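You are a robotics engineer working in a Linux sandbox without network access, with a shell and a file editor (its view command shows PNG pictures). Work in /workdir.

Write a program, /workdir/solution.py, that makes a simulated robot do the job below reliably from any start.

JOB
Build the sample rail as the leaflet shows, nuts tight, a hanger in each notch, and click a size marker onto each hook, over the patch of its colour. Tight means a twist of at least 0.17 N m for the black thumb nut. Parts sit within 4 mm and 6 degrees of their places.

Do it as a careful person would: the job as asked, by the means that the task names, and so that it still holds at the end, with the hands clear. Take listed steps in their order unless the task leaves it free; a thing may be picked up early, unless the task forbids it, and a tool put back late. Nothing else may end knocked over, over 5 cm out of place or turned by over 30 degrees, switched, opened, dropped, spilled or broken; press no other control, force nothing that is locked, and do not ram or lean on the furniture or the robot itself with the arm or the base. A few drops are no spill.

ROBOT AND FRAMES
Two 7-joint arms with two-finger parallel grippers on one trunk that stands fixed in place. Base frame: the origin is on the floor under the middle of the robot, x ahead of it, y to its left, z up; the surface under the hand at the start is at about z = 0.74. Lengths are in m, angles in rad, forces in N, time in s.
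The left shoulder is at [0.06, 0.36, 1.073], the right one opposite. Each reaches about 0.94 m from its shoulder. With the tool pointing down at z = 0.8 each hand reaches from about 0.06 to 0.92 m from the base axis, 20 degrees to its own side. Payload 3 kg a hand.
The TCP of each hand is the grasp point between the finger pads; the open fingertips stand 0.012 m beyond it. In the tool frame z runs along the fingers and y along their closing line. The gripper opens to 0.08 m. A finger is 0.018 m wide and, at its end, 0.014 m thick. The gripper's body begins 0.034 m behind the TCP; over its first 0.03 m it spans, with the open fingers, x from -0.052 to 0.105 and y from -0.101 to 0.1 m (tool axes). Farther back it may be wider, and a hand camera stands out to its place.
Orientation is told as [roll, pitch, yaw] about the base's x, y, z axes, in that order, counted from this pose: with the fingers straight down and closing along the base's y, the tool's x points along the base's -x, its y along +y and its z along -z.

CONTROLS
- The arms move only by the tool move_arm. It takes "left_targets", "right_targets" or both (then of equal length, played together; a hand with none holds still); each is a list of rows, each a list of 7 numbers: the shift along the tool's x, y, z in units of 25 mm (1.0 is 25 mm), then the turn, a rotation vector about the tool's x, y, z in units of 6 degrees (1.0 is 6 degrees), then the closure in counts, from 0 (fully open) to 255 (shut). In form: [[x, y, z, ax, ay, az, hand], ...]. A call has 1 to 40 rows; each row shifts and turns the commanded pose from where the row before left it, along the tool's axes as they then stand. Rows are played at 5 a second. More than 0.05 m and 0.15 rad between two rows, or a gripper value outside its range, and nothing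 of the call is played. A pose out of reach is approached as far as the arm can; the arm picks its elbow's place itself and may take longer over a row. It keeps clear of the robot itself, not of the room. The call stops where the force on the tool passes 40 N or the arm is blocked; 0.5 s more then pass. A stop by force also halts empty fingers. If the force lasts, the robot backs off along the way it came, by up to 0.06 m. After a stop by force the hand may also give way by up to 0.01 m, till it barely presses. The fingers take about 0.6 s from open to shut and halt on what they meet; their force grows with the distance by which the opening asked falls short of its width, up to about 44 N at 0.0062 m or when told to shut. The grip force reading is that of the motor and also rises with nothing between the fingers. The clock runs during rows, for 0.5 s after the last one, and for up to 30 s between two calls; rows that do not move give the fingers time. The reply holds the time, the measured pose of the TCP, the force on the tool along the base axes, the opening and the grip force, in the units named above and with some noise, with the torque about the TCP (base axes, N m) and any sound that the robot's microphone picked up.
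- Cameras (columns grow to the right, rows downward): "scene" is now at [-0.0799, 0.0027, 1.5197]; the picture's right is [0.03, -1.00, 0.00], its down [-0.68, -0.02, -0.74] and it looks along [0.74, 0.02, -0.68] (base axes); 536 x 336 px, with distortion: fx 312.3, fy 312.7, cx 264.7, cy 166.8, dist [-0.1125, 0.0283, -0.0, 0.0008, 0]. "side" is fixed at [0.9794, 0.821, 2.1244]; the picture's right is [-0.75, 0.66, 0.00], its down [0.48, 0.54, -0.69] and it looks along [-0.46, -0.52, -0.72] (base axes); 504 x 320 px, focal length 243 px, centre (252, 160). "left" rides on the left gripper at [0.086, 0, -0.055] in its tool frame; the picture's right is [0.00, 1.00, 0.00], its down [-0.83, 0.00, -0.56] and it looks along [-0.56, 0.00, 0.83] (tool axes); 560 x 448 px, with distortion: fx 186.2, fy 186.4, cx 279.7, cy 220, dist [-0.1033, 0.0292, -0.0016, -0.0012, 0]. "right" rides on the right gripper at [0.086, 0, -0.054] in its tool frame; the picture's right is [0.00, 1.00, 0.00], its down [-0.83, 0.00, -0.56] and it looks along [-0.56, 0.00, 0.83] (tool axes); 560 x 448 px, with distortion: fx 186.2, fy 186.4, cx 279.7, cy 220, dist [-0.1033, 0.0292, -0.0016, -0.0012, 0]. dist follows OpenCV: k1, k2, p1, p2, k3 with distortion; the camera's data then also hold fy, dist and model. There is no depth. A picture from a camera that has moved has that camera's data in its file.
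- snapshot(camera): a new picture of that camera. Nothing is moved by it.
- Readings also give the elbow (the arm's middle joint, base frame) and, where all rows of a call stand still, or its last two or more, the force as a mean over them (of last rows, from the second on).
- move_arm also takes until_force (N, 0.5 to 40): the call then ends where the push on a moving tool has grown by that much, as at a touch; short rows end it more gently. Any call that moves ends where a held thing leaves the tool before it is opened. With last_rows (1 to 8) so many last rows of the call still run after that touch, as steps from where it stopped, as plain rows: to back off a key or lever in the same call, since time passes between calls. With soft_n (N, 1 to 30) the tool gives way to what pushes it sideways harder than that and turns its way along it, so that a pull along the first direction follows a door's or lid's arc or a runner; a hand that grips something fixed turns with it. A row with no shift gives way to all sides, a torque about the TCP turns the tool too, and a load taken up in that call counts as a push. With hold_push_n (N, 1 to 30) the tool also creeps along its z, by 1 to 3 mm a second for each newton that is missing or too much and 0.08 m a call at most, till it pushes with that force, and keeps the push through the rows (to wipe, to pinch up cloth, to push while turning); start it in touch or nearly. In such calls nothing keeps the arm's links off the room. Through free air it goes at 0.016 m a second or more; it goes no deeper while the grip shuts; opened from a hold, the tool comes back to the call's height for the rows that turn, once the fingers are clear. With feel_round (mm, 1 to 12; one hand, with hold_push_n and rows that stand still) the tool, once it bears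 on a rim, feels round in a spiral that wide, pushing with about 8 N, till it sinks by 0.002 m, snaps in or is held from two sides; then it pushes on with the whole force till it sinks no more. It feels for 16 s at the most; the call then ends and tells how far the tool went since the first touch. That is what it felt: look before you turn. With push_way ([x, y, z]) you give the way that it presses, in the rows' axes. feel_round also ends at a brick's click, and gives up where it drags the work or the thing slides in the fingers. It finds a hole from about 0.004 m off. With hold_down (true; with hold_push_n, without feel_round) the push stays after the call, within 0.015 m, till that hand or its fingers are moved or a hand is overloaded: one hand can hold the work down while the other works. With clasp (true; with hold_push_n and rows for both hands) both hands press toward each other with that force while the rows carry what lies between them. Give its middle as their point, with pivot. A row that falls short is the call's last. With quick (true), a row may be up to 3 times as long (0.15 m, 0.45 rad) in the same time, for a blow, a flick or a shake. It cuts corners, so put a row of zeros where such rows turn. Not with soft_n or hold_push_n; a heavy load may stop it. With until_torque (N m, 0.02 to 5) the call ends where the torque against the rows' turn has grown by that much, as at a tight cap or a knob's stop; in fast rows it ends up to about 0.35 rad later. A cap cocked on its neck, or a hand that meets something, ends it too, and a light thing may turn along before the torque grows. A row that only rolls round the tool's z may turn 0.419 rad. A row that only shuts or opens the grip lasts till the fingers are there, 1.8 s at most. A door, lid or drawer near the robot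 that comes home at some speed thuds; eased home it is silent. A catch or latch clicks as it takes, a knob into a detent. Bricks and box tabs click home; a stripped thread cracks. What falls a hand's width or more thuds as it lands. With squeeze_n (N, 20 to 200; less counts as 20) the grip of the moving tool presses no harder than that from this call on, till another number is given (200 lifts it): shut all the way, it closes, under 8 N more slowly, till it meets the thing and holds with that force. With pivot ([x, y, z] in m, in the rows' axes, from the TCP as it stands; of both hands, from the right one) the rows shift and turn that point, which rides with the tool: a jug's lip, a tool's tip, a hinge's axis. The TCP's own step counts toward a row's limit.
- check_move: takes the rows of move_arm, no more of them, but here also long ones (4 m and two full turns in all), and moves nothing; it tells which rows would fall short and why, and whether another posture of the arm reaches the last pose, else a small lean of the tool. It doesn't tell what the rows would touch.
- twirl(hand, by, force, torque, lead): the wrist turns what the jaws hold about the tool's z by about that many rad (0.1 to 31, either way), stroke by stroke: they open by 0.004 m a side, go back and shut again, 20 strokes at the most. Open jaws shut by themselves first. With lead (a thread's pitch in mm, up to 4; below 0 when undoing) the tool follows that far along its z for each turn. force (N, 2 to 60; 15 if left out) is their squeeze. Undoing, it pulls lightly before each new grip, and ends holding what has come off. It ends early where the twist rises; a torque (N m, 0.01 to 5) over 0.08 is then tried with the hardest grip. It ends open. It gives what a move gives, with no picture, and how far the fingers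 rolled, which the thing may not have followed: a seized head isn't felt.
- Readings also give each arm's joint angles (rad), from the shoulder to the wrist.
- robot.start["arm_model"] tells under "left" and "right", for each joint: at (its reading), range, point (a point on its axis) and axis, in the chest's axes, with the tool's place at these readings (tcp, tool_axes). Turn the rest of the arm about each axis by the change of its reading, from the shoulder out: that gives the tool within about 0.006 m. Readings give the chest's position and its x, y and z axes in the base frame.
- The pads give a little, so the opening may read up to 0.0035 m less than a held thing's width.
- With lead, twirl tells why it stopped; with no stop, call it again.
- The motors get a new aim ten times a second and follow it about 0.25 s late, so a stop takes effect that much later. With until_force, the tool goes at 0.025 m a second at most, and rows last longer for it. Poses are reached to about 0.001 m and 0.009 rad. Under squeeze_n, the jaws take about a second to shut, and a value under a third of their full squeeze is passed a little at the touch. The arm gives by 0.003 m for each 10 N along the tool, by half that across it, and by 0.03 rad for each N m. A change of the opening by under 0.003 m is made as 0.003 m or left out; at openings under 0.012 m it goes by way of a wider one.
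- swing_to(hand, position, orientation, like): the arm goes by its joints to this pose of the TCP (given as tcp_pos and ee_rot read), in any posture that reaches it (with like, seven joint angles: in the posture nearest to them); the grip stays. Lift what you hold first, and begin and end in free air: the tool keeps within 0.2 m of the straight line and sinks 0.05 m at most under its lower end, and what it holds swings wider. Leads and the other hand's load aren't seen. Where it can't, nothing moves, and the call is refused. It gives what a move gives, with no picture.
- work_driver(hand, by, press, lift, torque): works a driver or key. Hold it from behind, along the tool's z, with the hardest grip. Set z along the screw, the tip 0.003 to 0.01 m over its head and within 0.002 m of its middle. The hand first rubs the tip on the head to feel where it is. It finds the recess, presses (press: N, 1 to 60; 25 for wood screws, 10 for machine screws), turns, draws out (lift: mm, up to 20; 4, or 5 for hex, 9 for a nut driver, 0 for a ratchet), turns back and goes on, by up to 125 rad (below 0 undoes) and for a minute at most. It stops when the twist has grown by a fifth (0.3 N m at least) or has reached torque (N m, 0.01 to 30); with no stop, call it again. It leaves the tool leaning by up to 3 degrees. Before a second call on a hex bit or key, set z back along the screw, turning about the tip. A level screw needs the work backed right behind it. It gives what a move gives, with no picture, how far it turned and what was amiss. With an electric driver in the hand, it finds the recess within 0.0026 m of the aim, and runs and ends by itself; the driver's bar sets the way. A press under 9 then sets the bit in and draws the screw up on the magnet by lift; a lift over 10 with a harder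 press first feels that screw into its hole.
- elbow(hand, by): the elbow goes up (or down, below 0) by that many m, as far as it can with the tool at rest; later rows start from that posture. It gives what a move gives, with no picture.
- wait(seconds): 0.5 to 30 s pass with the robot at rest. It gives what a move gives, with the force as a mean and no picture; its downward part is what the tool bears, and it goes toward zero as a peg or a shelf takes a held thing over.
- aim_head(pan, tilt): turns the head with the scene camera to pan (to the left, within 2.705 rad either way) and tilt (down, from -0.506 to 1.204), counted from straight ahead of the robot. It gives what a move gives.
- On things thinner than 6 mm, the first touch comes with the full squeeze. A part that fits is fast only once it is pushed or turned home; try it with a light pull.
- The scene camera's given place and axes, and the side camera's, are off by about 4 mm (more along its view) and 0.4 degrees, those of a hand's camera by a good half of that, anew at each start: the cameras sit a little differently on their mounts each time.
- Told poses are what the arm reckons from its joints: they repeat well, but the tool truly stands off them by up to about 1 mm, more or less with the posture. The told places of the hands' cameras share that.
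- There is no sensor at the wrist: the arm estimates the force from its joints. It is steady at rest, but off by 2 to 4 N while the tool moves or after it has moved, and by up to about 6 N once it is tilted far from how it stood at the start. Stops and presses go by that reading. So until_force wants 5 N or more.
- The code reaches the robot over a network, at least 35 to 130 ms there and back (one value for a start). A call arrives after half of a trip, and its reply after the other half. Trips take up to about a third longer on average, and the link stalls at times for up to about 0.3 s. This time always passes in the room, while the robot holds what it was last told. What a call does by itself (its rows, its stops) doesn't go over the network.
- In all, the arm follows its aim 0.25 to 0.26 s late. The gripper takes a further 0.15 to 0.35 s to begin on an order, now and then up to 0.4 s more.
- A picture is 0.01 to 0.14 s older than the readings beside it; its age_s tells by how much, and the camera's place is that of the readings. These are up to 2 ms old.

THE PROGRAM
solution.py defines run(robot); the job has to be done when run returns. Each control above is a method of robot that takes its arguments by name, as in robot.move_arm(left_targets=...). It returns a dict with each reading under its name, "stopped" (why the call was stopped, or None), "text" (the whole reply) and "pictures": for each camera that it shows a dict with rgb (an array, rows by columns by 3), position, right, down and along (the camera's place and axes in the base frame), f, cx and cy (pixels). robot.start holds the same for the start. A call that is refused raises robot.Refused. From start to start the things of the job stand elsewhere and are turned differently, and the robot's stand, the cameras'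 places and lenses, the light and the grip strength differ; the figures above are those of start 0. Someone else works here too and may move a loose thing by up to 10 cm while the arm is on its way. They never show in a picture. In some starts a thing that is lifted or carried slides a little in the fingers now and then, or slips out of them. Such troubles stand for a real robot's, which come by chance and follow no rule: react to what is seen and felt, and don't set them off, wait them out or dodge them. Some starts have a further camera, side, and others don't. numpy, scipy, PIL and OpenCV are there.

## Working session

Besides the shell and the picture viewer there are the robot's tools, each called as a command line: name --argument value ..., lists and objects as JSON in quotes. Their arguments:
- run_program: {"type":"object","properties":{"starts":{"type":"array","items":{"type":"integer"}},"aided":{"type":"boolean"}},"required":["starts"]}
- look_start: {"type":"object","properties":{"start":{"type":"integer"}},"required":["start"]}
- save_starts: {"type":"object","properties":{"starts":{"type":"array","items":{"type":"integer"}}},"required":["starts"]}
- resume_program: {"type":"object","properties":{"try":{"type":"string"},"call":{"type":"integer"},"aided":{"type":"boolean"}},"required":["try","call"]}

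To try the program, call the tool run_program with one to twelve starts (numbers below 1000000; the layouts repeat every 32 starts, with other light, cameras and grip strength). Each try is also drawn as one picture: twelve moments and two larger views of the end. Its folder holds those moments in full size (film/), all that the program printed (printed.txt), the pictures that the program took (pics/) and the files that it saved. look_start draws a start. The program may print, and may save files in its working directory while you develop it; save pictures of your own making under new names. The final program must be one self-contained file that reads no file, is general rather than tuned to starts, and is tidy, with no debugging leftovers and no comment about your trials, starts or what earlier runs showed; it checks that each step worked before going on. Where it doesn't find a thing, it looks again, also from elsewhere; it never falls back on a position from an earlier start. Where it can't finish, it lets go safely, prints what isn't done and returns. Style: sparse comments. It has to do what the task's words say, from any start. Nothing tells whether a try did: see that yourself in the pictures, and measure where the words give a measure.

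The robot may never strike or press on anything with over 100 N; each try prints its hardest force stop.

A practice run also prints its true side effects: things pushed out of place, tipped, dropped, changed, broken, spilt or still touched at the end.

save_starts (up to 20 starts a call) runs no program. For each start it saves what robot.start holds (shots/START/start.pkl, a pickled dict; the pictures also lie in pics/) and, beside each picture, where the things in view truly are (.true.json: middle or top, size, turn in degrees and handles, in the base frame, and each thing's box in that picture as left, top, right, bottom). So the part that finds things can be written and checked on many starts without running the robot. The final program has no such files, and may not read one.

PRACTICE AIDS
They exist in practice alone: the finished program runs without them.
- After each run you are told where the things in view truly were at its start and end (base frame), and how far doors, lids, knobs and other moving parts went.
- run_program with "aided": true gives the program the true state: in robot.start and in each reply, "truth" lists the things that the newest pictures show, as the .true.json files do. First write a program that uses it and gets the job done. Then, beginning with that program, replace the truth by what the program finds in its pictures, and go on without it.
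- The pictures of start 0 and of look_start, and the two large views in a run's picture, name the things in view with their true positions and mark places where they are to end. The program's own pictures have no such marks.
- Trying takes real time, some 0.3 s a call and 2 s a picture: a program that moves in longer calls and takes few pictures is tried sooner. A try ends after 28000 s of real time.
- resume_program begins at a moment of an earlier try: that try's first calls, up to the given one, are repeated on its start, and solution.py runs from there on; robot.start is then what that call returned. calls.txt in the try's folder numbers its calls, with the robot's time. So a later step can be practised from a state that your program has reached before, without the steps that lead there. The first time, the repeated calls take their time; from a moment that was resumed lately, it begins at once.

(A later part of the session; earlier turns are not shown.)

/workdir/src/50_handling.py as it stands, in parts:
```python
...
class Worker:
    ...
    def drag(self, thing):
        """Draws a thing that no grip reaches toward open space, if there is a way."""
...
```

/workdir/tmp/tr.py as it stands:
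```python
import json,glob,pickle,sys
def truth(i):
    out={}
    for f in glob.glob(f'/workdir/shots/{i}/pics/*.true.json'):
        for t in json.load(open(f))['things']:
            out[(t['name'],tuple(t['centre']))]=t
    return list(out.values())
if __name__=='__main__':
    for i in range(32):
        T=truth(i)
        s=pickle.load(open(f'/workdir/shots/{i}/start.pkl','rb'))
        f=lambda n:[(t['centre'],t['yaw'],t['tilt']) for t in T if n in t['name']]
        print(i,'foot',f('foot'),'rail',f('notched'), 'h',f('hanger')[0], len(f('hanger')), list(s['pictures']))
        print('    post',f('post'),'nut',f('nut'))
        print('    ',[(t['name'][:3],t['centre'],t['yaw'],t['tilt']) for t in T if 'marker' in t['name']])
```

run_program --starts '[26,28,29,31]' --aided true

```text
start 26: the program ran to its end; ended at 190 s after 94 calls; force stops 0; side effects: none; picture: runs/040_start26/film.png
truly, at the start (base frame, m): rail foot middle [0.751, 0.003, 0.759], turned -44.0 degrees; rail post middle [0.734, -0.295, 0.765], turned -93.0 degrees; rail post middle [0.731, -0.342, 0.765], turned -93.0 degrees; notched rail middle [0.778, -0.249, 0.765], turned -3.0 degrees; small hanger middle [0.731, 0.403, 0.812], turned -6.0 degrees; small hanger middle [0.727, 0.367, 0.812], turned -6.0 degrees; small hanger middle [0.724, 0.331, 0.812], turned -6.0 degrees; small hanger middle [0.72, 0.295, 0.812], turned -6.0 degrees; small hanger middle [0.716, 0.259, 0.812], turned -6.0 degrees; small hanger middle [0.712, 0.224, 0.812], turned -6.0 degrees; black thumb nut middle [0.885, -0.301, 0.754], turned 177.0 degrees; black thumb nut middle [0.882, -0.355, 0.754], turned 177.0 degrees; yellow size marker middle [0.801, -0.447, 0.752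], turned 146.0 degrees; orange size marker middle [0.613, -0.414, 0.756], turned 18.0 degrees; red size marker middle [0.85, -0.406, 0.758], turned -3.0 degrees; purple size marker middle [0.731, -0.443, 0.751], turned 4.0 degrees
truly, at the end (base frame, m): rail foot middle [0.751, 0.003, 0.759], turned -44.0 degrees; rail post middle [0.734, -0.295, 0.765], turned -93.0 degrees; rail post middle [0.731, -0.342, 0.765], turned -93.0 degrees; notched rail middle [0.778, -0.249, 0.765], turned -3.0 degrees; small hanger middle [0.731, 0.403, 0.812], turned -6.0 degrees; small hanger middle [0.727, 0.367, 0.812], turned -6.0 degrees; small hanger middle [0.724, 0.331, 0.812], turned -6.0 degrees; small hanger middle [0.72, 0.295, 0.812], turned -6.0 degrees; small hanger middle [0.716, 0.259, 0.812], turned -6.0 degrees; small hanger middle [0.712, 0.224, 0.812], turned -6.0 degrees; black thumb nut middle [0.886, -0.301, 0.754], turned 177.0 degrees; black thumb nut middle [0.882, -0.355, 0.754], turned 177.0 degrees; yellow size marker middle [0.8, -0.451, 0.751], turned 143.0 degrees; orange size marker middle [0.601, -0.414, 0.756], turned 20.0 degrees; red size marker middle [0.856, -0.409, 0.758], turned -3.0 degrees; purple size marker middle [0.762, -0.457, 0.748], turned 1.0 degrees

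start 28: the program ran to its end; ended at 195 s after 106 calls; force stops 2, the hardest at 193 N; side effects: none; picture: runs/040_start28/film.png
truly, at the start (base frame, m): rail foot middle [0.737, -0.097, 0.759], turned -39.0 degrees; rail post middle [0.713, -0.35, 0.765], turned -90.0 degrees; rail post middle [0.713, -0.398, 0.765], turned -90.0 degrees; notched rail middle [0.755, -0.302, 0.765], turned 0.0 degrees; small hanger middle [0.746, 0.367, 0.812], turned 19.0 degrees; small hanger middle [0.758, 0.333, 0.812], turned 19.0 degrees; small hanger middle [0.77, 0.299, 0.812], turned 19.0 degrees; small hanger middle [0.782, 0.265, 0.812], turned 19.0 degrees; small hanger middle [0.794, 0.231, 0.812], turned 19.0 degrees; small hanger middle [0.806, 0.197, 0.812], turned 19.0 degrees; black thumb nut middle [0.833, -0.348, 0.754], turned 10.0 degrees; black thumb nut middle [0.881, -0.422, 0.754], turned 162.0 degrees; yellow size marker middle [0.742, -0.435, 0.756], turned -21.0 degrees; orange size marker middle [0.619, -0.476, 0.756], turned 89.0 degrees; red size marker middle [0.896, -0.364, 0.756], turned 47.0 degrees; purple size marker middle [0.814, -0.477, 0.756], turned 2.0 degrees
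truly, at the end (base frame, m): rail foot middle [0.737, -0.097, 0.759], turned -39.0 degrees; rail post middle [0.714, -0.349, 0.765], turned -90.0 degrees; rail post middle [0.715, -0.397, 0.765], turned -90.0 degrees; notched rail middle [0.754, -0.301, 0.765], turned 0.0 degrees; small hanger middle [0.746, 0.367, 0.812], turned 19.0 degrees; small hanger middle [0.758, 0.333, 0.812], turned 19.0 degrees; small hanger middle [0.77, 0.299, 0.812], turned 19.0 degrees; small hanger middle [0.782, 0.265, 0.812], turned 19.0 degrees; small hanger middle [0.794, 0.231, 0.812], turned 19.0 degrees; small hanger middle [0.806, 0.197, 0.812], turned 19.0 degrees; black thumb nut middle [0.838, -0.347, 0.754], turned 9.0 degrees; black thumb nut middle [0.882, -0.421, 0.754], turned 163.0 degrees; yellow size marker middle [1.053, -0.488, 0.748], turned -128.0 degrees; orange size marker middle [0.62, -0.492, 0.753], turned 83.0 degrees; red size marker middle [0.892, -0.367, 0.756], turned 45.0 degrees; purple size marker middle [0.815, -0.475, 0.756], turned 1.0 degrees

start 29: the program ran to its end; ended at 186 s after 93 calls; force stops 1, the hardest at 40 N; side effects: none; picture: runs/040_start29/film.png
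truly, at the start (base frame, m): rail foot middle [0.722, 0.036, 0.759], turned -66.0 degrees; rail post middle [0.701, -0.241, 0.765], turned -91.0 degrees; rail post middle [0.7, -0.289, 0.765], turned -91.0 degrees; notched rail middle [0.743, -0.193, 0.765], turned -1.0 degrees; small hanger middle [0.763, 0.449, 0.812], turned -9.0 degrees; small hanger middle [0.758, 0.414, 0.812], turned -9.0 degrees; small hanger middle [0.752, 0.378, 0.812], turned -9.0 degrees; small hanger middle [0.746, 0.343, 0.812], turned -9.0 degrees; small hanger middle [0.741, 0.307, 0.812], turned -9.0 degrees; small hanger middle [0.735, 0.272, 0.812], turned -9.0 degrees; black thumb nut middle [0.853, -0.24, 0.754], turned 179.0 degrees; black thumb nut middle [0.844, -0.3, 0.754], turned -31.0 degrees; yellow size marker middle [0.768, -0.346, 0.758], turned -1.0 degrees; orange size marker middle [0.597, -0.362, 0.756], turned 43.0 degrees; red size marker middle [0.822, -0.347, 0.758], turned -1.0 degrees; purple size marker middle [0.66, -0.345, 0.758], turned -1.0 degrees
truly, at the end (base frame, m): rail foot middle [0.722, 0.036, 0.759], turned -66.0 degrees; rail post middle [0.701, -0.241, 0.765], turned -91.0 degrees; rail post middle [0.7, -0.289, 0.765], turned -91.0 degrees; notched rail middle [0.743, -0.193, 0.765], turned -1.0 degrees; small hanger middle [0.763, 0.449, 0.812], turned -9.0 degrees; small hanger middle [0.758, 0.414, 0.812], turned -9.0 degrees; small hanger middle [0.752, 0.378, 0.812], turned -9.0 degrees; small hanger middle [0.746, 0.343, 0.812], turned -9.0 degrees; small hanger middle [0.741, 0.307, 0.812], turned -9.0 degrees; small hanger middle [0.735, 0.272, 0.812], turned -9.0 degrees; black thumb nut middle [0.853, -0.241, 0.754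], turned 179.0 degrees; black thumb nut middle [0.844, -0.3, 0.754], turned -31.0 degrees; yellow size marker middle [0.738, -0.359, 0.758], turned 0.0 degrees; orange size marker middle [0.598, -0.393, 0.75], turned -38.0 degrees; red size marker middle [0.819, -0.345, 0.758], turned -2.0 degrees; purple size marker middle [0.656, -0.364, 0.756], turned -11.0 degrees

start 31: the program ran to its end; ended at 187 s after 88 calls; force stops 1, the hardest at 40 N; side effects: rail marker1 on the floor; picture: runs/040_start31/film.png
truly, at the start (base frame, m): rail foot middle [0.836, 0.034, 0.759], turned 73.0 degrees; rail post middle [0.713, -0.25, 0.765], turned -90.0 degrees; rail post middle [0.713, -0.298, 0.765], turned -90.0 degrees; notched rail middle [0.755, -0.202, 0.765], turned 0.0 degrees; small hanger middle [0.764, 0.46, 0.812], turned 10.0 degrees; small hanger middle [0.77, 0.425, 0.812], turned 10.0 degrees; small hanger middle [0.776, 0.389, 0.812], turned 10.0 degrees; small hanger middle [0.783, 0.354, 0.812], turned 10.0 degrees; small hanger middle [0.789, 0.318, 0.812], turned 10.0 degrees; small hanger middle [0.795, 0.283, 0.812], turned 10.0 degrees; black thumb nut middle [0.865, -0.248, 0.754], turned -180.0 degrees; black thumb nut middle [0.865, -0.302, 0.754], turned -180.0 degrees; yellow size marker middle [0.632, -0.355, 0.756], turned 126.0 degrees; orange size marker middle [0.57, -0.327, 0.75], turned -74.0 degrees; red size marker middle [0.859, -0.397, 0.752], turned -81.0 degrees; purple size marker middle [0.711, -0.377, 0.756], turned -142.0 degrees
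truly, at the end (base frame, m): rail foot middle [0.836, 0.034, 0.759], turned 73.0 degrees; rail post middle [0.71, -0.251, 0.765], turned -88.0 degrees; rail post middle [0.713, -0.298, 0.765], turned -90.0 degrees; notched rail middle [0.755, -0.202, 0.765], turned 0.0 degrees; small hanger middle [0.764, 0.46, 0.812], turned 10.0 degrees; small hanger middle [0.77, 0.425, 0.812], turned 10.0 degrees; small hanger middle [0.776, 0.389, 0.812], turned 10.0 degrees; small hanger middle [0.783, 0.354, 0.812], turned 10.0 degrees; small hanger middle [0.789, 0.318, 0.812], turned 10.0 degrees; small hanger middle [0.795, 0.283, 0.812], turned 10.0 degrees; black thumb nut middle [0.865, -0.248, 0.754], turned -180.0 degrees; black thumb nut middle [0.838, -0.278, 0.754], turned 179.0 degrees; yellow size marker middle [0.683, -0.351, 0.756], turned 126.0 degrees; orange size marker middle [0.536, -0.141, 0.008], turned -159.0 degrees; red size marker middle [0.856, -0.398, 0.752], turned -91.0 degrees; purple size marker middle [0.697, -0.391, 0.754], turned -147.0 degrees
```

```bash
cd /workdir; for f in runs/040_*/log.txt; do echo $f; grep -h "slide\|none\|!!\|stopped" $f | sed 's/\.0\b//g; s/, /,/g' | grep -v "until_force\|grown\|touch" | cut -c1-220; done
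```

```text
runs/040_start26/log.txt
78#27p9    ["stopped in row 6 (right hand): the force on the tool changed by as much as was asked; the commanded pose now lies on the row's line,as far along as the tool got"] [[1.2,-0.9,1.5]]
82#31p10   slide r[803,-442,776] lean[23,-14] spin150 [ 32. -13.] [0] [([1,-1,2],1.6,1),([0,-3,-2],-0.5,0)] | yellow [800,-447,752]  y146 t76 -> [32.5,-9.5,1.1] y145.4 t75.5 /y144 t65
108#47p14    ["stopped in row 7 (right hand): the force on the tool changed by as much as was asked; the commanded pose now lies on the row's line,as far along as the tool got"] [[-0.6,-2.2,-2]]
112#51p15   slide r[608,-415,776] lean[0,0] spin120 [-35.   0.] [0] [([-1,-2,-2],0.6,1),([2,-1,-3],-2.6,0)] | orange [613,-413,756]  y18 t90 -> [-23,0.7,0] y17.6 t90 /y20 t79
133#63p18    ["stopped in row 9 (right hand): the force on the tool changed by as much as was asked; the commanded pose now lies on the row's line,as far along as the tool got"] [[0.7,-1.5,-2.5]]
137#67p19   slide r[847,-401,781] lean[12,-7] spin-120 [ 13. -32.] [0] [([1,-2,-2],0.3,1),([1,-2,-2],-2.6,0)] | red [850,-406,758]  y-3 t0 -> [7.2,-29.5,0] y176.9 t0 /y-3 t0
157#79p22    ["stopped in row 9 (right hand): the force on the tool changed by as much as was asked; the commanded pose now lies on the row's line,as far along as the tool got"] [[-1,-1.4,-0.6]]
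163#82p23   slide r[731,-440,778] lean[39,0] spin-60 [ 32. -13.] [10] [([-1,-1,-1],0.4,1),([-5,1,11],-4.6,0)] | purple [730,-443,752]  y4 t114 -> [0.5,0.9,3.6] y3.8 t114.9 /y1 t90
173#87p25 none nut 50
181#91p27 none nut 0
runs/040_start28/log.txt
77#27p9    ["stopped in row 8 (right hand): the force on the tool changed by as much as was asked; the commanded pose now lies on the row's line,as far along as the tool got"] [[-0.3,-0.1,1.3]]
79#29p9    ['stopped in row 3 (right hand): the force on the tool passed its limit at 193 N (the readings are from after the stop); the commanded pose is now the measured one'] [[0.4,-0.1,0.2]]
80#31p10   slide r[752,-442,778] lean[-12,-7] spin-90 [ -0. -35.] [0] [([0,0,1],0.6,1),([0,0,0],33.2,1)] | yellow [742,-436,756]  y-21 t90 -> [-311.2,17.3,8] y159.2 t90 /y-128 t90
104#45p14    ["stopped in row 9 (right hand): the force on the tool changed by as much as was asked; the commanded pose now lies on the row's line,as far along as the tool got"] [[-0.4,0,0.3]]
108#49p15   slide r[613,-465,779] lean[12,7] spin60 [-13. -32.] [0] [([0,0,0],0.6,1),([-1,0,2],-2.3,0)] | orange [618,-476,756]  y89 t90 -> [-9.7,-19.3,2] y90 t90 /y90 t90
126#61p18    ["stopped in row 8 (right hand): the force on the tool changed by as much as was asked; the commanded pose now lies on the row's line,as far along as the tool got"] [[0.8,0.4,0.6]]
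131#65p19   slide r[897,-364,778] lean[0,-27] spin-0 [ 25. -25.] [0] [([1,0,1],0.7,1),([0,1,0],-2.1,0)] | red [894,-364,756]  y48 t90 -> [27.9,-21.4,0] y47.9 t90 /y45 t90
153#78p23    ["stopped in row 8 (right hand): the force on the tool changed by as much as was asked; the commanded pose now lies on the row's line,as far along as the tool got"] [[-0.3,0,0.9]]
155#80p23    ['stopped in row 3 (right hand): the force on the tool passed its limit at 40 N (the readings are from after the stop); the commanded pose is now the measured one'] [[-5.1,0.6,6.4]]
156#82p24   slide r[832,-480,779] lean[-7,-12] spin30 [-13. -32.] [0] [([0,0,1],1.1,1),([-5,1,6],1.5,1)] | purple [816,-476,756]  y2 t90 -> [-12.6,-33.6,0] y2 t90 /y1 t90
176#94p27    ["stopped in row 7 (right hand): the force on the tool changed by as much as was asked; the commanded pose now lies on the row's line,as far along as the tool got"] [[-0.9,0.4,0.9]]
180#98p28   slide r[822,-336,775] lean[14,0] spin60 [ 32. -13.] [0] [([-1,0,1],0.3,1),([1,2,1],-1.6,0)] | nut [833,-347,754]  y11 t0 -> [27.4,-13.4,0] y0 t0 /y9 t0
189#103p30 none nut 0
runs/040_start29/log.txt
72#25p8    ["stopped in row 8 (right hand): the force on the tool changed by as much as was asked; the commanded pose now lies on the row's line,as far along as the tool got"] [[0.7,-1.5,-0.8]]
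78#28p9   slide r[764,-344,786] lean[43,-25] spin30 [-32. -13.] [10] [([1,-2,-1],0.9,1),([8,1,11],0.5,0)] | yellow [769,-347,758]  y-1 t0 -> [-1.5,-1.3,0] y179.2 t0 /y0 t0
98#42p13    ["stopped in row 8 (right hand): the force on the tool changed by as much as was asked; the commanded pose now lies on the row's line,as far along as the tool got"] [[-0.5,-1.9,0]]
104#45p14   slide r[586,-372,781] lean[0,27] spin-30 [-13. -32.] [10] [([0,-2,0],1,1),([0,-3,0],-4.2,0)] | orange [598,-363,756]  y43 t90 -> [-13.9,-2,6] y42.4 t90 /y-38 t180
128#59p17    ["stopped in row 7 (right hand): the force on the tool changed by as much as was asked; the commanded pose now lies on the row's line,as far along as the tool got"] [[1.1,-0.2,1.1]]
130#61p17    ['stopped in row 4 (right hand): the force on the tool passed its limit at 40 N (the readings are from after the stop); the commanded pose is now the measured one'] [[2.2,-1.3,0.9]]
131#63p18   slide r[828,-348,780] lean[0,0] spin-90 [-13. -32.] [0] [([1,0,1],1.2,1),([2,-1,1],1.2,1)] | red [823,-348,758]  y-1 t0 -> [-9.7,-35,0] y179.5 t0 /y-2 t0
154#77p21    ["stopped in row 8 (right hand): the force on the tool changed by as much as was asked; the commanded pose now lies on the row's line,as far along as the tool got"] [[0.6,-1.1,0.9]]
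159#80p22   slide r[659,-343,786] lean[34,-20] spin-0 [-13. -32.] [10] [([1,-1,1],1.4,1),([1,0,0],-4.3,0)] | purple [661,-345,758]  y-1 t0 -> [-8.5,-13.8,2] y179.3 t0 /y-11 t90
169#85p24 none nut 50
177#89p26 none nut 50
runs/040_start31/log.txt
56#16p7 !! the yellow is not where it should be
78#27p10    ["stopped in row 9 (right hand): the force on the tool changed by as much as was asked; the commanded pose now lies on the row's line,as far along as the tool got"] [[0.3,1.1,1.6]]
82#31p11   slide r[576,-320,777] lean[27,0] spin120 [-25.  25.] [0] [([0,1,2],0.1,1),([1,-1,7],-0.5,0)] | orange [570,-327,750]  y-74 t180 -> [56.4,-165.2,659] y-74.4 t180 /y23 t89
106#45p14    ["stopped in row 7 (right hand): the force on the tool changed by as much as was asked; the commanded pose now lies on the row's line,as far along as the tool got"] [[-0.5,-1.2,1.8]]
110#46p14    ['stopped in row 14 (right hand): the force on the tool passed its limit at 40 N (the readings are from after the stop); the commanded pose is now the measured one'] [[-0.3,-1,0.9]]
111#48p15   slide r[868,-407,774] lean[-7,-12] spin60 [ 25. -25.] [10] [([0,-1,2],3.6,1),([0,-1,1],-1.2,1)] | red [859,-398,753]  y-81 t93 -> [28.8,-25.3,0.7] y98.4 t95.2 /y-88 t91
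134#62p19    ["stopped in row 8 (right hand): the force on the tool changed by as much as was asked; the commanded pose now lies on the row's line,as far along as the tool got"] [[1,2.6,1.6]]
140#65p20   slide r[717,-369,782] lean[39,0] spin30 [-25. -25.] [6] [([1,3,2],1,1),([0,1,2],-2.8,0)] | purple [711,-377,756]  y-142 t90 -> [-10.8,-11,2] y-142 t90 /y-147 t70
160#76p23    ["stopped in row 9 (right hand): the force on the tool changed by as much as was asked; the commanded pose now lies on the row's line,as far along as the tool got"] [[-0.1,-0.2,1.1]]
165#79p24   slide r[869,-304,777] lean[14,-23] spin-120 [-25.  25.] [10] [([0,0,1],-0.3,1),([3,-6,10],-1.1,0)] | nut [865,-302,754]  y-180 t0 -> [2.3,0.3,0] y0 t0 /y179 t0
177#84p26 none nut 50
```

```bash
cd /workdir
cat tmp/dr.py; echo; cat dev/mcs.py; echo; cat dev/fallen.py; echo; cat dev/dry.py
```

```text
import re,glob,numpy as np
n=0; picks=dict(m=0,h=0)
for f in sorted(glob.glob('runs/0[123]*/log.txt')):
    L=open(f).read().split('\n'); foot=None
    picks['m']+=sum(' press 19' in l for l in L); picks['h']+=sum('== hanger' in l for l in L)
    for i,l in enumerate(L):
        m=re.search(r'refit 2 \S+ +rail \[([^\]]*)\]',l)
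        if m: foot=np.array(eval(m[1]))
        if 'DROP' in l and re.search('DROP (hanger|yellow|orange|red|purple|blue|green)',l):
            m=re.findall(r'\[([^\[\]]*)\]',l); a,b=np.array(eval(m[0])),np.array(eval(m[2]))
            if np.linalg.norm((a-b)[:2])<40: continue
            name=l.split('DROP ')[1].split()[0]; forced=any('forced' in x for x in L[max(0,i-3):i])
            s=next((x for x in L[i:] if 'survey' in x),''); seen=re.findall(name[:4]+r'\[([^\]]*)\]',s); seen=[eval(x) for x in seen if name!='hanger' or eval(x)[2]<805]
            t=l.split('truth')[1]; t=[q[0] for q in eval(t)]
            print(f[5:17],'F' if forced else ' ',name,'at',(b-foot*[1,1,0]).round(),'truth',[(np.array(q)-foot*[1,1,0]).round().tolist() for q in t],'seen',[(np.array(q)-foot*[1,1,0]).round().tolist() for q in seen])
print(picks)

"""mcs.py KIND RUN N [v]: a small part dropped at random near the foot in the state before the first step of that kind"""
from replay import *
import re
kind,run,n=sys.argv[1],sys.argv[2],sys.argv[3]; V[0]='v' in sys.argv; explain() if V[0] else 0
t=float(re.findall(r'(\d+)#\S+ == '+kind,open(f'/workdir/runs/{run}/log.txt').read())[0]); bad=0
for seed in (range(int(n)) if n[0]!='=' else eval(n[1:]+',')):
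    job=revive(run,t); S=job.scene; S.__dict__.setdefault('expected',None); rng=np.random.default_rng(seed); N.clear(); job.failed=[]; step=job.to_do()[0]
    if not any(t.name=='pegs' for t in S.things): S.things.append(Thing('pegs',PEGS,S.the('rack').pose))
    h=S.loose('nut' if kind=='nut' else S.patches[step[1]])[0]
    while 1:
        p=apply(S.the('foot').pose,(rng.uniform(-.23,.23),rng.uniform(-.1,.1),0)); A=turn(X,rng.choice([0,1,2,2] if kind=='nut' else [0,1,2,3])*np.pi/2)
        h.pose=flat(*p[:2],1e-4,rng.uniform(0,7))@resting(h.shape,A,S.support(p))
        if p[0]>S.front+.015 and clearance([(h.shape,h.pose)],S.others(h))>=0: break
    job.fetch=lambda *a:(h,job.body.nearer_arm(h.centre)); d=f'{np.round(apply(inv(S.the("foot").pose),h.centre)*1e3)} y{h.centre[1]:.2f} tilt{np.arccos(h.pose[2,2].clip(-1,1))/DEG:.0f}'; t0=time.process_time()
    for a in job.body.arms: job.park(a)
    for k in range(2):
        try: job.perform(step); r='ok'+'2'*k; break
        except Trouble as e: r=f'!! {e}'; job.failed=[job.bound_for]*2; job.recover()
    else: bad+=1
    if r!='ok' or V[0] or LOG: print(seed,d,r,dict(N),f'cpu{time.process_time()-t0:.0f}',LOG[:1],flush=True); LOG.clear()
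print(run,'bad',bad,'of',n)

"""fallen.py [v] [i...|a:b]: real fallen hangers from saved states, dry"""
from replay import *
import os
F='/workdir/cases/fallen.pkl'
if not os.path.exists(F):
    out=[]
    for d in sorted(glob.glob('/workdir/runs/0[23]*')):
        seen=[]
        for f in sorted(glob.glob(d+'/state_*.pkl'),key=lambda f:float(f.split('_')[-1][:-4])):
            try: j=U(open(f,'rb')).load()[0]
            except Exception as e: break
            for k,t in enumerate(j.scene.things):
                if t.name=='hanger' and not t.built and t.centre[2]<.785 and all(np.linalg.norm(t.centre-c)>.02 for c in seen) and j.done.get(('rail',)):
                    seen.append(t.centre); out.append((d.split('/')[-1],float(f.split('_')[-1][:-4]),k))
    pickle.dump(out,open(F,'wb'))
C=pickle.load(open(F,'rb'))
def case(i):
    run,t,k=C[i]; job=revive(run,t); S=job.scene; h=S.things[k]; job.failed=[]; S.__dict__.setdefault('expected',None)
    if not any(t.name=='pegs' for t in S.things): S.things.append(Thing('pegs',PEGS,S.the('rack').pose))
    S.things=[t for t in S.things if t is h or t.name!='hanger' or t.built or t.stands]; job.done={s:p for s,p in job.done.items() if p or s[0]!='hanger'}
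    job.fetch=lambda *a:(h,job.body.nearer_arm(h.centre)); job.found_seated=lambda *a:None
    for a in job.body.arms: job.park(a)
    return job,h
def picks(n):
    A=[a for a in sys.argv[1:] if a!='v']
    return [i for a in A for i in (range(n)[slice(*[int(x) if x else None for x in a.split(':')])] if ':' in a else [int(a)])]
if __name__=='__main__':
  V[0]='v' in sys.argv; explain() if V[0] else 0
  for i in picks(len(C)):
    job,h=case(i); t0=time.process_time(); G0=[]; old=job.grasp
    d=f'{C[i][0][-3:]} n{sum(t.built for t in job.scene.things if t.name=="hanger")} {np.round((h.centre-job.done["rail",].centre*[1,1,0])*1e3)} yaw{heading(h.pose[:3,0])/DEG:.0f} tilt{np.arccos(h.pose[2,2])/DEG:.0f}'
    job.grasp=lambda arm,g,*a:(G0.append(f'{arm.side[0]}{np.round(g.point[::2]*1e3)}t{g.tilt/DEG:.0f}s{getattr(g,"skew",0)/DEG:.0f}'),old(arm,g,*a))
    for k in range(4):
        c=h.centre
        try: job.perform(next(s for s in job.to_do() if s[0]=='hanger')); r='ok'; break
        except Trouble as e:
            r=f'!! {e}'
            if np.linalg.norm(h.centre-c)<.005 or any(a.held for a in job.body.arms): break
            G0.append(f'drag{np.round((h.centre-c)[:2]*1e3)}'); job.recover()
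    print(i,d,r,*G0,f'cpu{time.process_time()-t0:.0f}',LOG[:1] or '',flush=True); LOG.clear()

"""dry.py START...: the whole job with perfect vision and plain kinematics"""
import sys,types,copy,warnings; warnings.simplefilter("ignore"); sys.path.insert(0,'/workdir/dev')
from sv import *
from tr import truth
import sv
def named(T,n): return [t for t in T if n in t['name']]
class Robot:
    class Refused(Exception): pass
    def __init__(s,i):
        s.start=pickle.load(open(f'/workdir/shots/{i}/start.pkl','rb')); s.r={k:v for k,v in s.start.items() if k!='pictures'}; s.r.update(text='heard: snap',stopped=None); s.block={}; s.chain={}
    def put(s,h,p,M):
        s.r[h+'_tcp_pos']=list(p); s.r[h+'_ee_rot']=Rotation.from_matrix(M@TOOL_DOWN).as_euler('xyz').tolist()
        c=s.chain[h]; room,q,_=c.solve([frame(p,M)]); s.r[h+'_joint angles']=q[0]; s.r[h+'_elbow']=c.forward(q)[1][0,3]
        if room[0]<-0.1: LOG.append(f'unreach {h} {np.round(p,3)} {room[0]:.2f}')
    def move_arm(s,**k):
        for h in('left','right'):
            if h+'_targets' not in k: continue
            p=np.array(s.r[h+'_tcp_pos']); M=Rotation.from_euler('xyz',s.r[h+'_ee_rot']).as_matrix()@TOOL_DOWN
            for row in k[h+'_targets']:
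                assert np.linalg.norm(row[:3])<=2.0 and np.linalg.norm(row[3:6])*6*DEG<=0.15,row
                p=p+M@np.array(row[:3])*.025; M=M@rot(np.radians(row[3:6])*6); s.r['time']+=.2
                s.r[h+'_finger_gap']=max(.08*(1-row[6]/255),s.block.get(h,0))
            s.put(h,p,M)
        s.r['time']+=.6; return dict(s.r)
    def swing_to(s,hand,position,orientation,like): s.put(hand,position,TOOL_DOWN); return dict(s.r)
    def elbow(s,**k): return dict(s.r)
    def twirl(s,**k): return dict(s.r,stopped='rose to the torque')
    def snapshot(s,camera): return dict(s.r,pictures={camera:s.start['pictures'][camera]})
LOG=[]; G=sv.__dict__; REALFIT=fit
G['fit']=lambda shape,start,*a,**k:(start,0.8)
G['camera_mount']=lambda *a:np.eye(4)
Arm.look=lambda s:types.SimpleNamespace(tool=s.pose,blocks=[])
def settle(S,t):
    axes=np.r_[t.pose[:3,:3].T,-t.pose[:3,:3].T]; up=axes[axes[:,2].argmax()]; p=turned_about(t.centre,aligning(up,Z),t.pose)
    t.pose=shift(z=TABLE+S.support(t.centre)-bounds([(t.shape,p)])[0,0,2])@p
def refit(S,t,v,*a):
    return 0.8
Scene.refit=Scene.refine=refit; Scene.update=lambda *a:None
def wrapm(cls,name):
    def deco(f):
        old=getattr(cls,name); setattr(cls,name,lambda self,*a,**k:f(old,self,*a,**k))
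    return deco
@wrapm(Worker,'grasp')
def _(old,s,arm,g,*a):
    s.body.robot.block[arm.side]=g.width; old(s,arm,g,*a); N[g.thing.name if g.thing.shape is not MARKER else 'marker']+=1
@wrapm(Worker,'release')
def _(old,s,arm,*a):
    s.body.robot.block[arm.side]=0; t=arm.held; old(s,arm,*a)
    if t.shape is NUT and abs(t.pose[2,2])<.7: t.pose=t.pose@turn(Z,np.arctan2(t.pose[2,1],t.pose[2,0]))
    if t.shape in(MARKER,NUT) and t.centre[2]<.78: settle(s.scene,t)
def ftool(a,T):
    l,s=a.lean_and_spin(T); return f'{a.side[0]}{np.round(T[:3,3]*1e3).astype(int).tolist()} lean{np.round(l[:2]/DEG).astype(int).tolist()} spin{s/DEG:.0f}'
@wrapm(Worker,'pick')
def _(old,s,t,*a,**k):
    t0=time.process_time(); arm,goal=old(s,t,*a,**k); g=arm.grip
    if V[0]: print('  picked',t.name,g.axis.round(1),f'tilt{g.tilt/DEG:.0f}',ftool(arm,arm.pose),'->',ftool(arm,goal@inv(arm.hold)),f'cpu{time.process_time()-t0:.1f}')
    return arm,goal
@wrapm(Worker,'hold_out')
def _(old,s,t,*a):
    h=old(s,t,*a); N['handover']+=1
    if V[0]: print('  held out',ftool(h,h.pose),show(t.pose))
    return h
@wrapm(Worker,'travel')
def _(old,s,arm,goal,*a):
    w=arm.held and s.route(arm,goal)
    if w:
        TOP.append((arm.held.shape is MARKER and goal[2,3]<.85,max(p[2,3] for p in w)))
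        if V[0]: print(f'  carry top{TOP[-1][1]*1e3:.0f}')
    old(s,arm,goal,*a)
@wrapm(Arm,'move')
def _(old,s,*g,**k):
    if k.get('until_force')==6: old(s,shift(z=-.01)@s.aim); return 'touch'
    if k.get('until_force')==25: DRAGGED[0].pose=frame((g[0]-s.aim)[:3,3])@DRAGGED[0].pose; N['drag']+=1; V[0] and print('  drag',ftool(s,s.aim),np.round((g[0]-s.aim)[:2,3]*1e3))
    return old(s,*g,**k)
DRAGGED=[0]
@wrapm(Worker,'drag')
def _(old,s,t): DRAGGED[0]=t; return old(s,t)
N=collections.Counter(); V=[0]; TOP=[]
FRONT={}
def make(i):
    T=truth(i); rb=Robot(i); job=Job(rb); rb.chain={a.side:a.chain for a in job.body.arms}; S=job.scene; A=lambda n,sh,p:S.things.append(Thing(n,sh,p)); rng=np.random.default_rng(i)
    t=named(T,'foot')[0]; A('foot',FOOT,flat(*t['centre'][:2],TABLE,t['yaw']*DEG))
    t=max(named(T,'post'),key=lambda t:t['centre'][1]); B=flat(*t['centre'][:2],TABLE,wrap(t['yaw']+90,180)*DEG)@shift(.041,-.030); A('board',BOARD,B)
    for k in(0,1): A('post',POST,B@shift(-.041,.030-.0475*k,-TABLE)@resting(POST,LYING[POST][0],RIB_TOP))
    H=named(T,'small'); y=np.median([h['yaw'] for h in H])*DEG; c=min(H,key=lambda h:h['centre'][1])['centre']; A('rack',RACK,flat(*c[:2],TABLE,y)@shift(0,2.5*HANGER_PITCH))
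    A('pegs',PEGS,S.the('rack').pose)
    for p in S.slots: A('hanger',HANGER,p)
    t=named(T,'notched')[0]; A('rail',RAIL,flat(*t['centre'][:2],0,t['yaw']*DEG)@resting(RAIL,turn(X,t['tilt']*DEG),RIB_TOP if t['centre'][2]>.76 else BOARD_TOP))
    def lean(t,sh,p):
        c=[turned_about(p[:3,3],rot(a*(t['tilt']%90 if t['tilt']%90<45 else 90-t['tilt']%90)*DEG),p) for a in (B[:3,:3]@rot(Z*k*np.pi/4)@X for k in range(8))]
        return max(c,key=lambda q:clearance([(sh,shift(z=.03)@q)],[(BOARD,shift(z=.03)@B)]))
    for t in named(T,'nut'): A('nut',NUT,lean(t,NUT,flat(*t['centre'],0)))
    for c in COLOURS:
        for t in named(T,c)[:1]: A(c,MARKER,lean(t,MARKER,flat(*t['centre'],t['yaw']*DEG)@turn(X,np.round(t['tilt']/90)*np.pi/2)))
    G['fit']=REALFIT; S.find_front([View(rb.start['pictures'][k]) for k in('left','right','scene')]); G['fit']=lambda shape,start,*a,**k:(start,0.8)
    A('leaflet',LEAFLET,shift(S.front+.403,.03,TABLE)@turn(Y,29*DEG)); A('clutter',CLUTTER,shift(S.front+.403,.03,TABLE)); S.patches=list(COLOURS)
    for n in PARTS:
        while S.lacks(n):
            p=B@flat(rng.uniform(-.15,.15),rng.uniform(-.09,-.03),0,rng.uniform(0,7))@shift(z=-TABLE)@resting(*((NUT,np.eye(4)) if n=='nut' else (MARKER,LYING[RAIL][1])),BOARD_TOP)
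            if clearance([(MARKER,shift(z=.02)@p)],[(t.shape,shift(z=.02)@t.pose) for t in S.things if t.name!='board'])>.012: A(n,NUT if n=='nut' else MARKER,p)
    return job
@wrapm(Worker,'look_at')
def _(old,s,arm,point,turned,back=.055):
    try: return old(s,arm,point,turned,back)
    except Trouble:
        if V[0]:
            p=frame(point,rot(Z*heading(point-arm.chain.shoulder)))@tool_pose(Z*back,turned*DEG); room,q,f=arm.chain.solve([p])
            print('  look',ftool(arm,p),room,q,s.awkwardness(arm,[p]),clearance(arm.pieces(p),s.obstacles(arm)),clearance([(FOREARM,f[0])],s.obstacles(arm)))
        raise
TRIES=G['TRIES']=3
@wrapm(Job,'perform')
def _(old,s,step):
    if V[0]: print('==',*step)
    old(s,step)
if __name__=='__main__':
    V[0]='v' in sys.argv
    for i in [int(a) for a in sys.argv[1:] if a!='v']:
        N.clear(); TOP.clear(); LOG.clear(); t0=time.process_time(); job=make(i); job.build(); F=job.scene.the('foot').pose
        low=[t[1] for t in TOP if t[0]]
        print(i,'left',job.to_do()[:1],'n',N['foot'],sum(N.values())-N['foot'],'foot',np.round(F[:2,3],2),round(heading(F[:3,0])/DEG),'top',round(max(low,default=0),2),f't{job.body.readings["time"]:.0f} cpu{time.process_time()-t0:.0f}',LOG[:1],flush=True)
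        if not job.to_do(): pickle.dump({'things':[(t.name,t.pose,t.built) for t in job.scene.things]},open(f'/workdir/tmp/dry{i}.pkl','wb'))
def why(s,thing,grips,goals,also=()):
    S=s.scene; print(' why',thing.name,show(thing.pose),len(grips)); C=collections.Counter()
    for arm in s.body.arms:
        aw=s.awkwardness(arm,[g.pose for g in grips]) if grips else []
        for g,a in zip(grips,aw):
            if a==np.inf: C[arm.side,'pick reach']+=1; continue
            c=[(clearance(gripper(g.pose,g.opening),[(t.shape,t.pose)]),t.name) for t in S.things if t is not thing]; c=min(c)
            if c[0]<-.0005: C[arm.side,'pick hits','table' if clearance(gripper(g.pose,g.opening),[(NUT,shift(z=3))])<=c[0] else c[1]]+=1; C['best']=max(C.get('best',-99),round(c[0]*1e3,1)); continue
            T=[p@inv(g.hold(g.pose)) for _,p in goals(g)]
            if not T: C[arm.side,'no goals']+=1; continue
            w=s.awkwardness(arm,T)
            C[arm.side,'goal reach' if w.min()==np.inf else 'goal tight' if min(s.tightness([t],g.opening,S.others(thing)) for t,x in zip(T,w) if x<np.inf)==np.inf else 'other']+=1
    print('  ',dict(C))
def explain():
    @wrapm(Worker,'pick')
    def _(old,s,t,grips,goals,views=(),also=(),aids=()):
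        try: return old(s,t,grips,goals,views,also,aids)
        except Trouble as e:
            if 'no grip' in str(e): why(s,t,grips,goals,also)
            raise
    @wrapm(Worker,'travel')
    def _(old,s,arm,goal,*a):
        try: return old(s,arm,goal,*a)
        except Trouble:
            print(' route',arm.held and arm.held.name,ftool(arm,arm.aim),'->',ftool(arm,goal)); O=s.obstacles(arm)
            for h in(0.95,1.04,1.13):
                up,over=s.raised(arm,arm.aim,h),s.raised(arm,goal,h)
                for nm,a,b in(('up',arm.aim,up),('across',up,over),('down',over,goal)):
                    P=arm.way(a,b,.015,.1); r,q,f=arm.chain.solve(P)
                    print('   ',h,nm,f'room{r.min():.2f} jump{np.abs(np.diff(q,axis=0)).max(initial=0):.1f} tool{min(clearance(arm.pieces(p),O) for p in P)*1e3:.0f} fore{min(clearance([(FOREARM,x)],O) for x in f)*1e3:.0f}',end=';')
                print()
            raise
```

```bash
cd /workdir; python tmp/dr.py | sed 's/\.0//g; s/, /,/g' | cut -c1-150; cat dev/replay.py | head -30
```

```text
020_start180   hanger at [  88.  196. 1098.] truth [[57,207,752]] seen []
020_start182   hanger at [ 76. 201. 951.] truth [] seen []
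020_start190   red at [ 25. -76. 993.] truth [[20,-62,757]] seen [[20,-64,754]]
021_start192 F hanger at [122. -28. 949.] truth [[105,53,749]] seen [[107,51,749]]
021_start193 F hanger at [ 104.  183. 1099.] truth [[102,151,752]] seen [[102,152,753]]
021_start193 F hanger at [  88.   -6. 1100.] truth [[126,-38,747],[102,151,752]] seen [[127,-37,749],[102,152,753]]
021_start203 F hanger at [  87.  -46. 1102.] truth [[116,-61,747]] seen [[116,-61,751]]
021_start205 F hanger at [114. 236. 947.] truth [[156,214,755]] seen [[156,215,756]]
021_start205 F hanger at [ 85. -21. 948.] truth [[134,-75,747]] seen [[135,-73,750]]
021_start205 F hanger at [  92.  162. 1070.] truth [[55,171,772],[132,-75,747]] seen [[133,-73,750],[56,172,773]]
021_start206 F hanger at [  74.  135. 1098.] truth [[-9,176,808]] seen []
021_start207 F hanger at [129. 283. 979.] truth [] seen []
021_start207 F hanger at [ 81. 167. 980.] truth [[74,144,758]] seen [[75,145,757]]
021_start210 F hanger at [  85.  -61. 1098.] truth [[85,-93,751]] seen [[84,-91,750]]
021_start210   hanger at [  76.  224. 1099.] truth [[27,199,753],[85,-93,751]] seen [[28,200,751],[84,-90,752]]
021_start211 F hanger at [  91.   69. 1099.] truth [[49,79,755]] seen [[50,79,754]]
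021_start211 F hanger at [  95.  273. 1098.] truth [[65,354,793]] seen [[65,353,793]]
021_start211 F hanger at [  89.  184. 1100.] truth [[50,100,756]] seen [[50,101,757]]
021_start215 F hanger at [  75.  -72. 1099.] truth [[91,-113,750]] seen [[91,-112,752]]
021_start215 F hanger at [  76.  109. 1099.] truth [[44,171,767]] seen [[44,171,769]]
021_start216 F hanger at [  93.   93. 1099.] truth [[56,86,755]] seen [[58,88,757]]
021_start216 F hanger at [ 106.  334. 1099.] truth [[147,302,769]] seen [[148,304,771]]
022_start227 F green at [ -2. 101. 975.] truth [] seen []
022_start229 F yellow at [  13. -101.  974.] truth [[285,-28,748]] seen [[284,-28,748]]
022_start250 F hanger at [  81.  168. 1099.] truth [[75,176,757]] seen [[76,177,757]]
022_start250 F hanger at [  88.  182. 1098.] truth [[21,204,752]] seen [[23,204,753]]
022_start250 F yellow at [  35. -409.  790.] truth [[68,-412,756]] seen [[70,-408,759]]
022_start250 F purple at [ -19. -381.  791.] truth [[4,-390,756]] seen [[5,-390,757]]
022_start252 F red at [  92. -409.  811.] truth [[105,-400,756]] seen [[107,-399,757]]
022_start253 F red at [  3. -19. 950.] truth [[2,-19,941]] seen [[161,-403,760]]
037_start328   hanger at [  84.  193. 1069.] truth [[56,180,768]] seen [[57,181,768]]
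037_start330 F blue at [  55. -173.  993.] truth [] seen [[115,-294,759]]
037_start335   hanger at [ 55. 136. 846.] truth [[101,164,756]] seen [[99,165,757]]
037_start335 F hanger at [ 89.  97. 978.] truth [[107,62,747]] seen [[107,62,748]]
037_start335 F hanger at [ 110.  222. 1069.] truth [[78,258,775],[107,63,747]] seen [[79,258,774],[107,63,748]]
037_start335 F red at [ 20. -59. 993.] truth [[61,-135,759]] seen [[58,-140,762]]
037_start340 F blue at [  6.  61. 974.] truth [] seen [[4,60,942]]
037_start342 F hanger at [  79.  177. 1070.] truth [[57,135,756]] seen [[58,136,756]]
037_start342 F purple at [  54. -238.  993.] truth [[44,-344,758]] seen [[43,-344,758]]
037_start345   blue at [ 12. -99. 993.] truth [] seen [[-21,-202,762]]
037_start347 F hanger at [ 82.  38. 977.] truth [[72,115,751]] seen [[73,114,752]]
037_start350 F yellow at [ -1. -99. 949.] truth [[-1,-99,941]] seen [[115,-384,760]]
037_start350 F orange at [  26. -266.  996.] truth [[-52,-314,756]] seen [[-53,-313,757]]
037_start350 F green at [ 10.  11. 993.] truth [] seen [[255,-59,754]]
038_start423   yellow at [  46. -209.  957.] truth [] seen [[79,-362,756]]
038_start425   purple at [  46. -123.  993.] truth [] seen [[71,-175,756]]
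038_start429   hanger at [ 96.  -8. 949.] truth [] seen [[102,-21,751]]
038_start430   hanger at [ 88.  67. 979.] truth [] seen [[152,137,759]]
038_start430   red at [ 14. -56. 992.] truth [] seen [[15,-123,757]]
{'m': 284,'h': 438}
"""replay.py RUN TIME [N]: the next N steps of a saved state, with the dry robot"""
from dry import *
class U(pickle.Unpickler):
    def persistent_load(s,k): return None if k=='robot' else G[k]
def revive(run,t):
    f=min(glob.glob(f'/workdir/runs/{run}/state_*.pkl'),key=lambda f:abs(float(f.split('_')[-1][:-4])-t)); old=U(open(f,'rb')).load()[0]
    rb=Robot(0); job=Job(rb); job.scene,job.done,job.failed=old.scene,old.done,old.failed; rb.r.update({k:v for k,v in old.body.readings.items() if k not in('text','stopped')}); job.body.readings.update(rb.r)
    for a,b in zip(job.body.arms,old.body.arms): a.chain,a.aim=b.chain,b.aim
    for t in job.scene.things: t.__dict__={**Thing(t.name,t.shape,t.pose).__dict__,**t.__dict__}
    rb.chain={a.side:a.chain for a in job.body.arms}; return job
if __name__=='__main__':
    V[0]=1; explain(); job=revive(sys.argv[1],float(sys.argv[2]))
    for k in range(int(sys.argv[3]) if sys.argv[3:] else 1):
        try: job.perform(job.to_do()[0])
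        except Trouble as e: print('!!',e); break
```

```bash
cd /workdir/dev; (python fallen.py 0 1 2 3 6 > ../tmp/f1.txt 2>&1 &  python fallen.py 9 14 25 29 30 > ../tmp/f2.txt 2>&1; wait); cat ../tmp/f1.txt ../tmp/f2.txt | sed 's/  */ /g'
```

```text
0 192 n0 [107. 51. 749.] yaw-128 tilt91 ok l[ 85. -79.]t40s0 r[0. 0.]t-10s0 cpu58 
1 193 n1 [ 99. 151. 753.] yaw4 tilt90 ok l[ -8. -38.]t30s0 r[0. 0.]t0s0 cpu38 
2 193 n1 [127. -37. 749.] yaw149 tilt94 ok drag[ 0. 135.] l[ -8. -38.]t-20s-18 r[0. 0.]t0s0 cpu53 
3 203 n1 [116. -61. 751.] yaw148 tilt93 ok r[ 70. -112.]t-10s35 l[0. 0.]t0s0 cpu45 
6 205 n2 [135. -73. 750.] yaw169 tilt93 !! no grip on the hanger will do drag[-29. -69.] drag[-45. 0.] cpu68 
9 210 n0 [ 84. -91. 750.] yaw138 tilt88 ok drag[ 57. 139.] l[ 70. -112.]t10s18 r[0. 0.]t0s0 cpu70 
14 215 n1 [ 44. 171. 769.] yaw56 tilt87 ok drag[30. 0.] l[ 0. -112.]t-20s0 r[0. 0.]t0s0 cpu127 
25 335 n3 [107. 63. 748.] yaw134 tilt88 ok l[ -40. -112.]t-20s-35 r[0. 0.]t0s0 cpu45 
29 429 n0 [102. -21. 751.] yaw126 tilt87 ok drag[ 46. 111.] l[ 55. -68.]t-20s-18 r[0. 0.]t0s0 cpu70 
30 430 n4 [152. 136. 759.] yaw-169 tilt80 ok drag[ 0. 45.] l[ 55. -68.]t-10s0 r[0. 0.]t0s0 cpu53 
```

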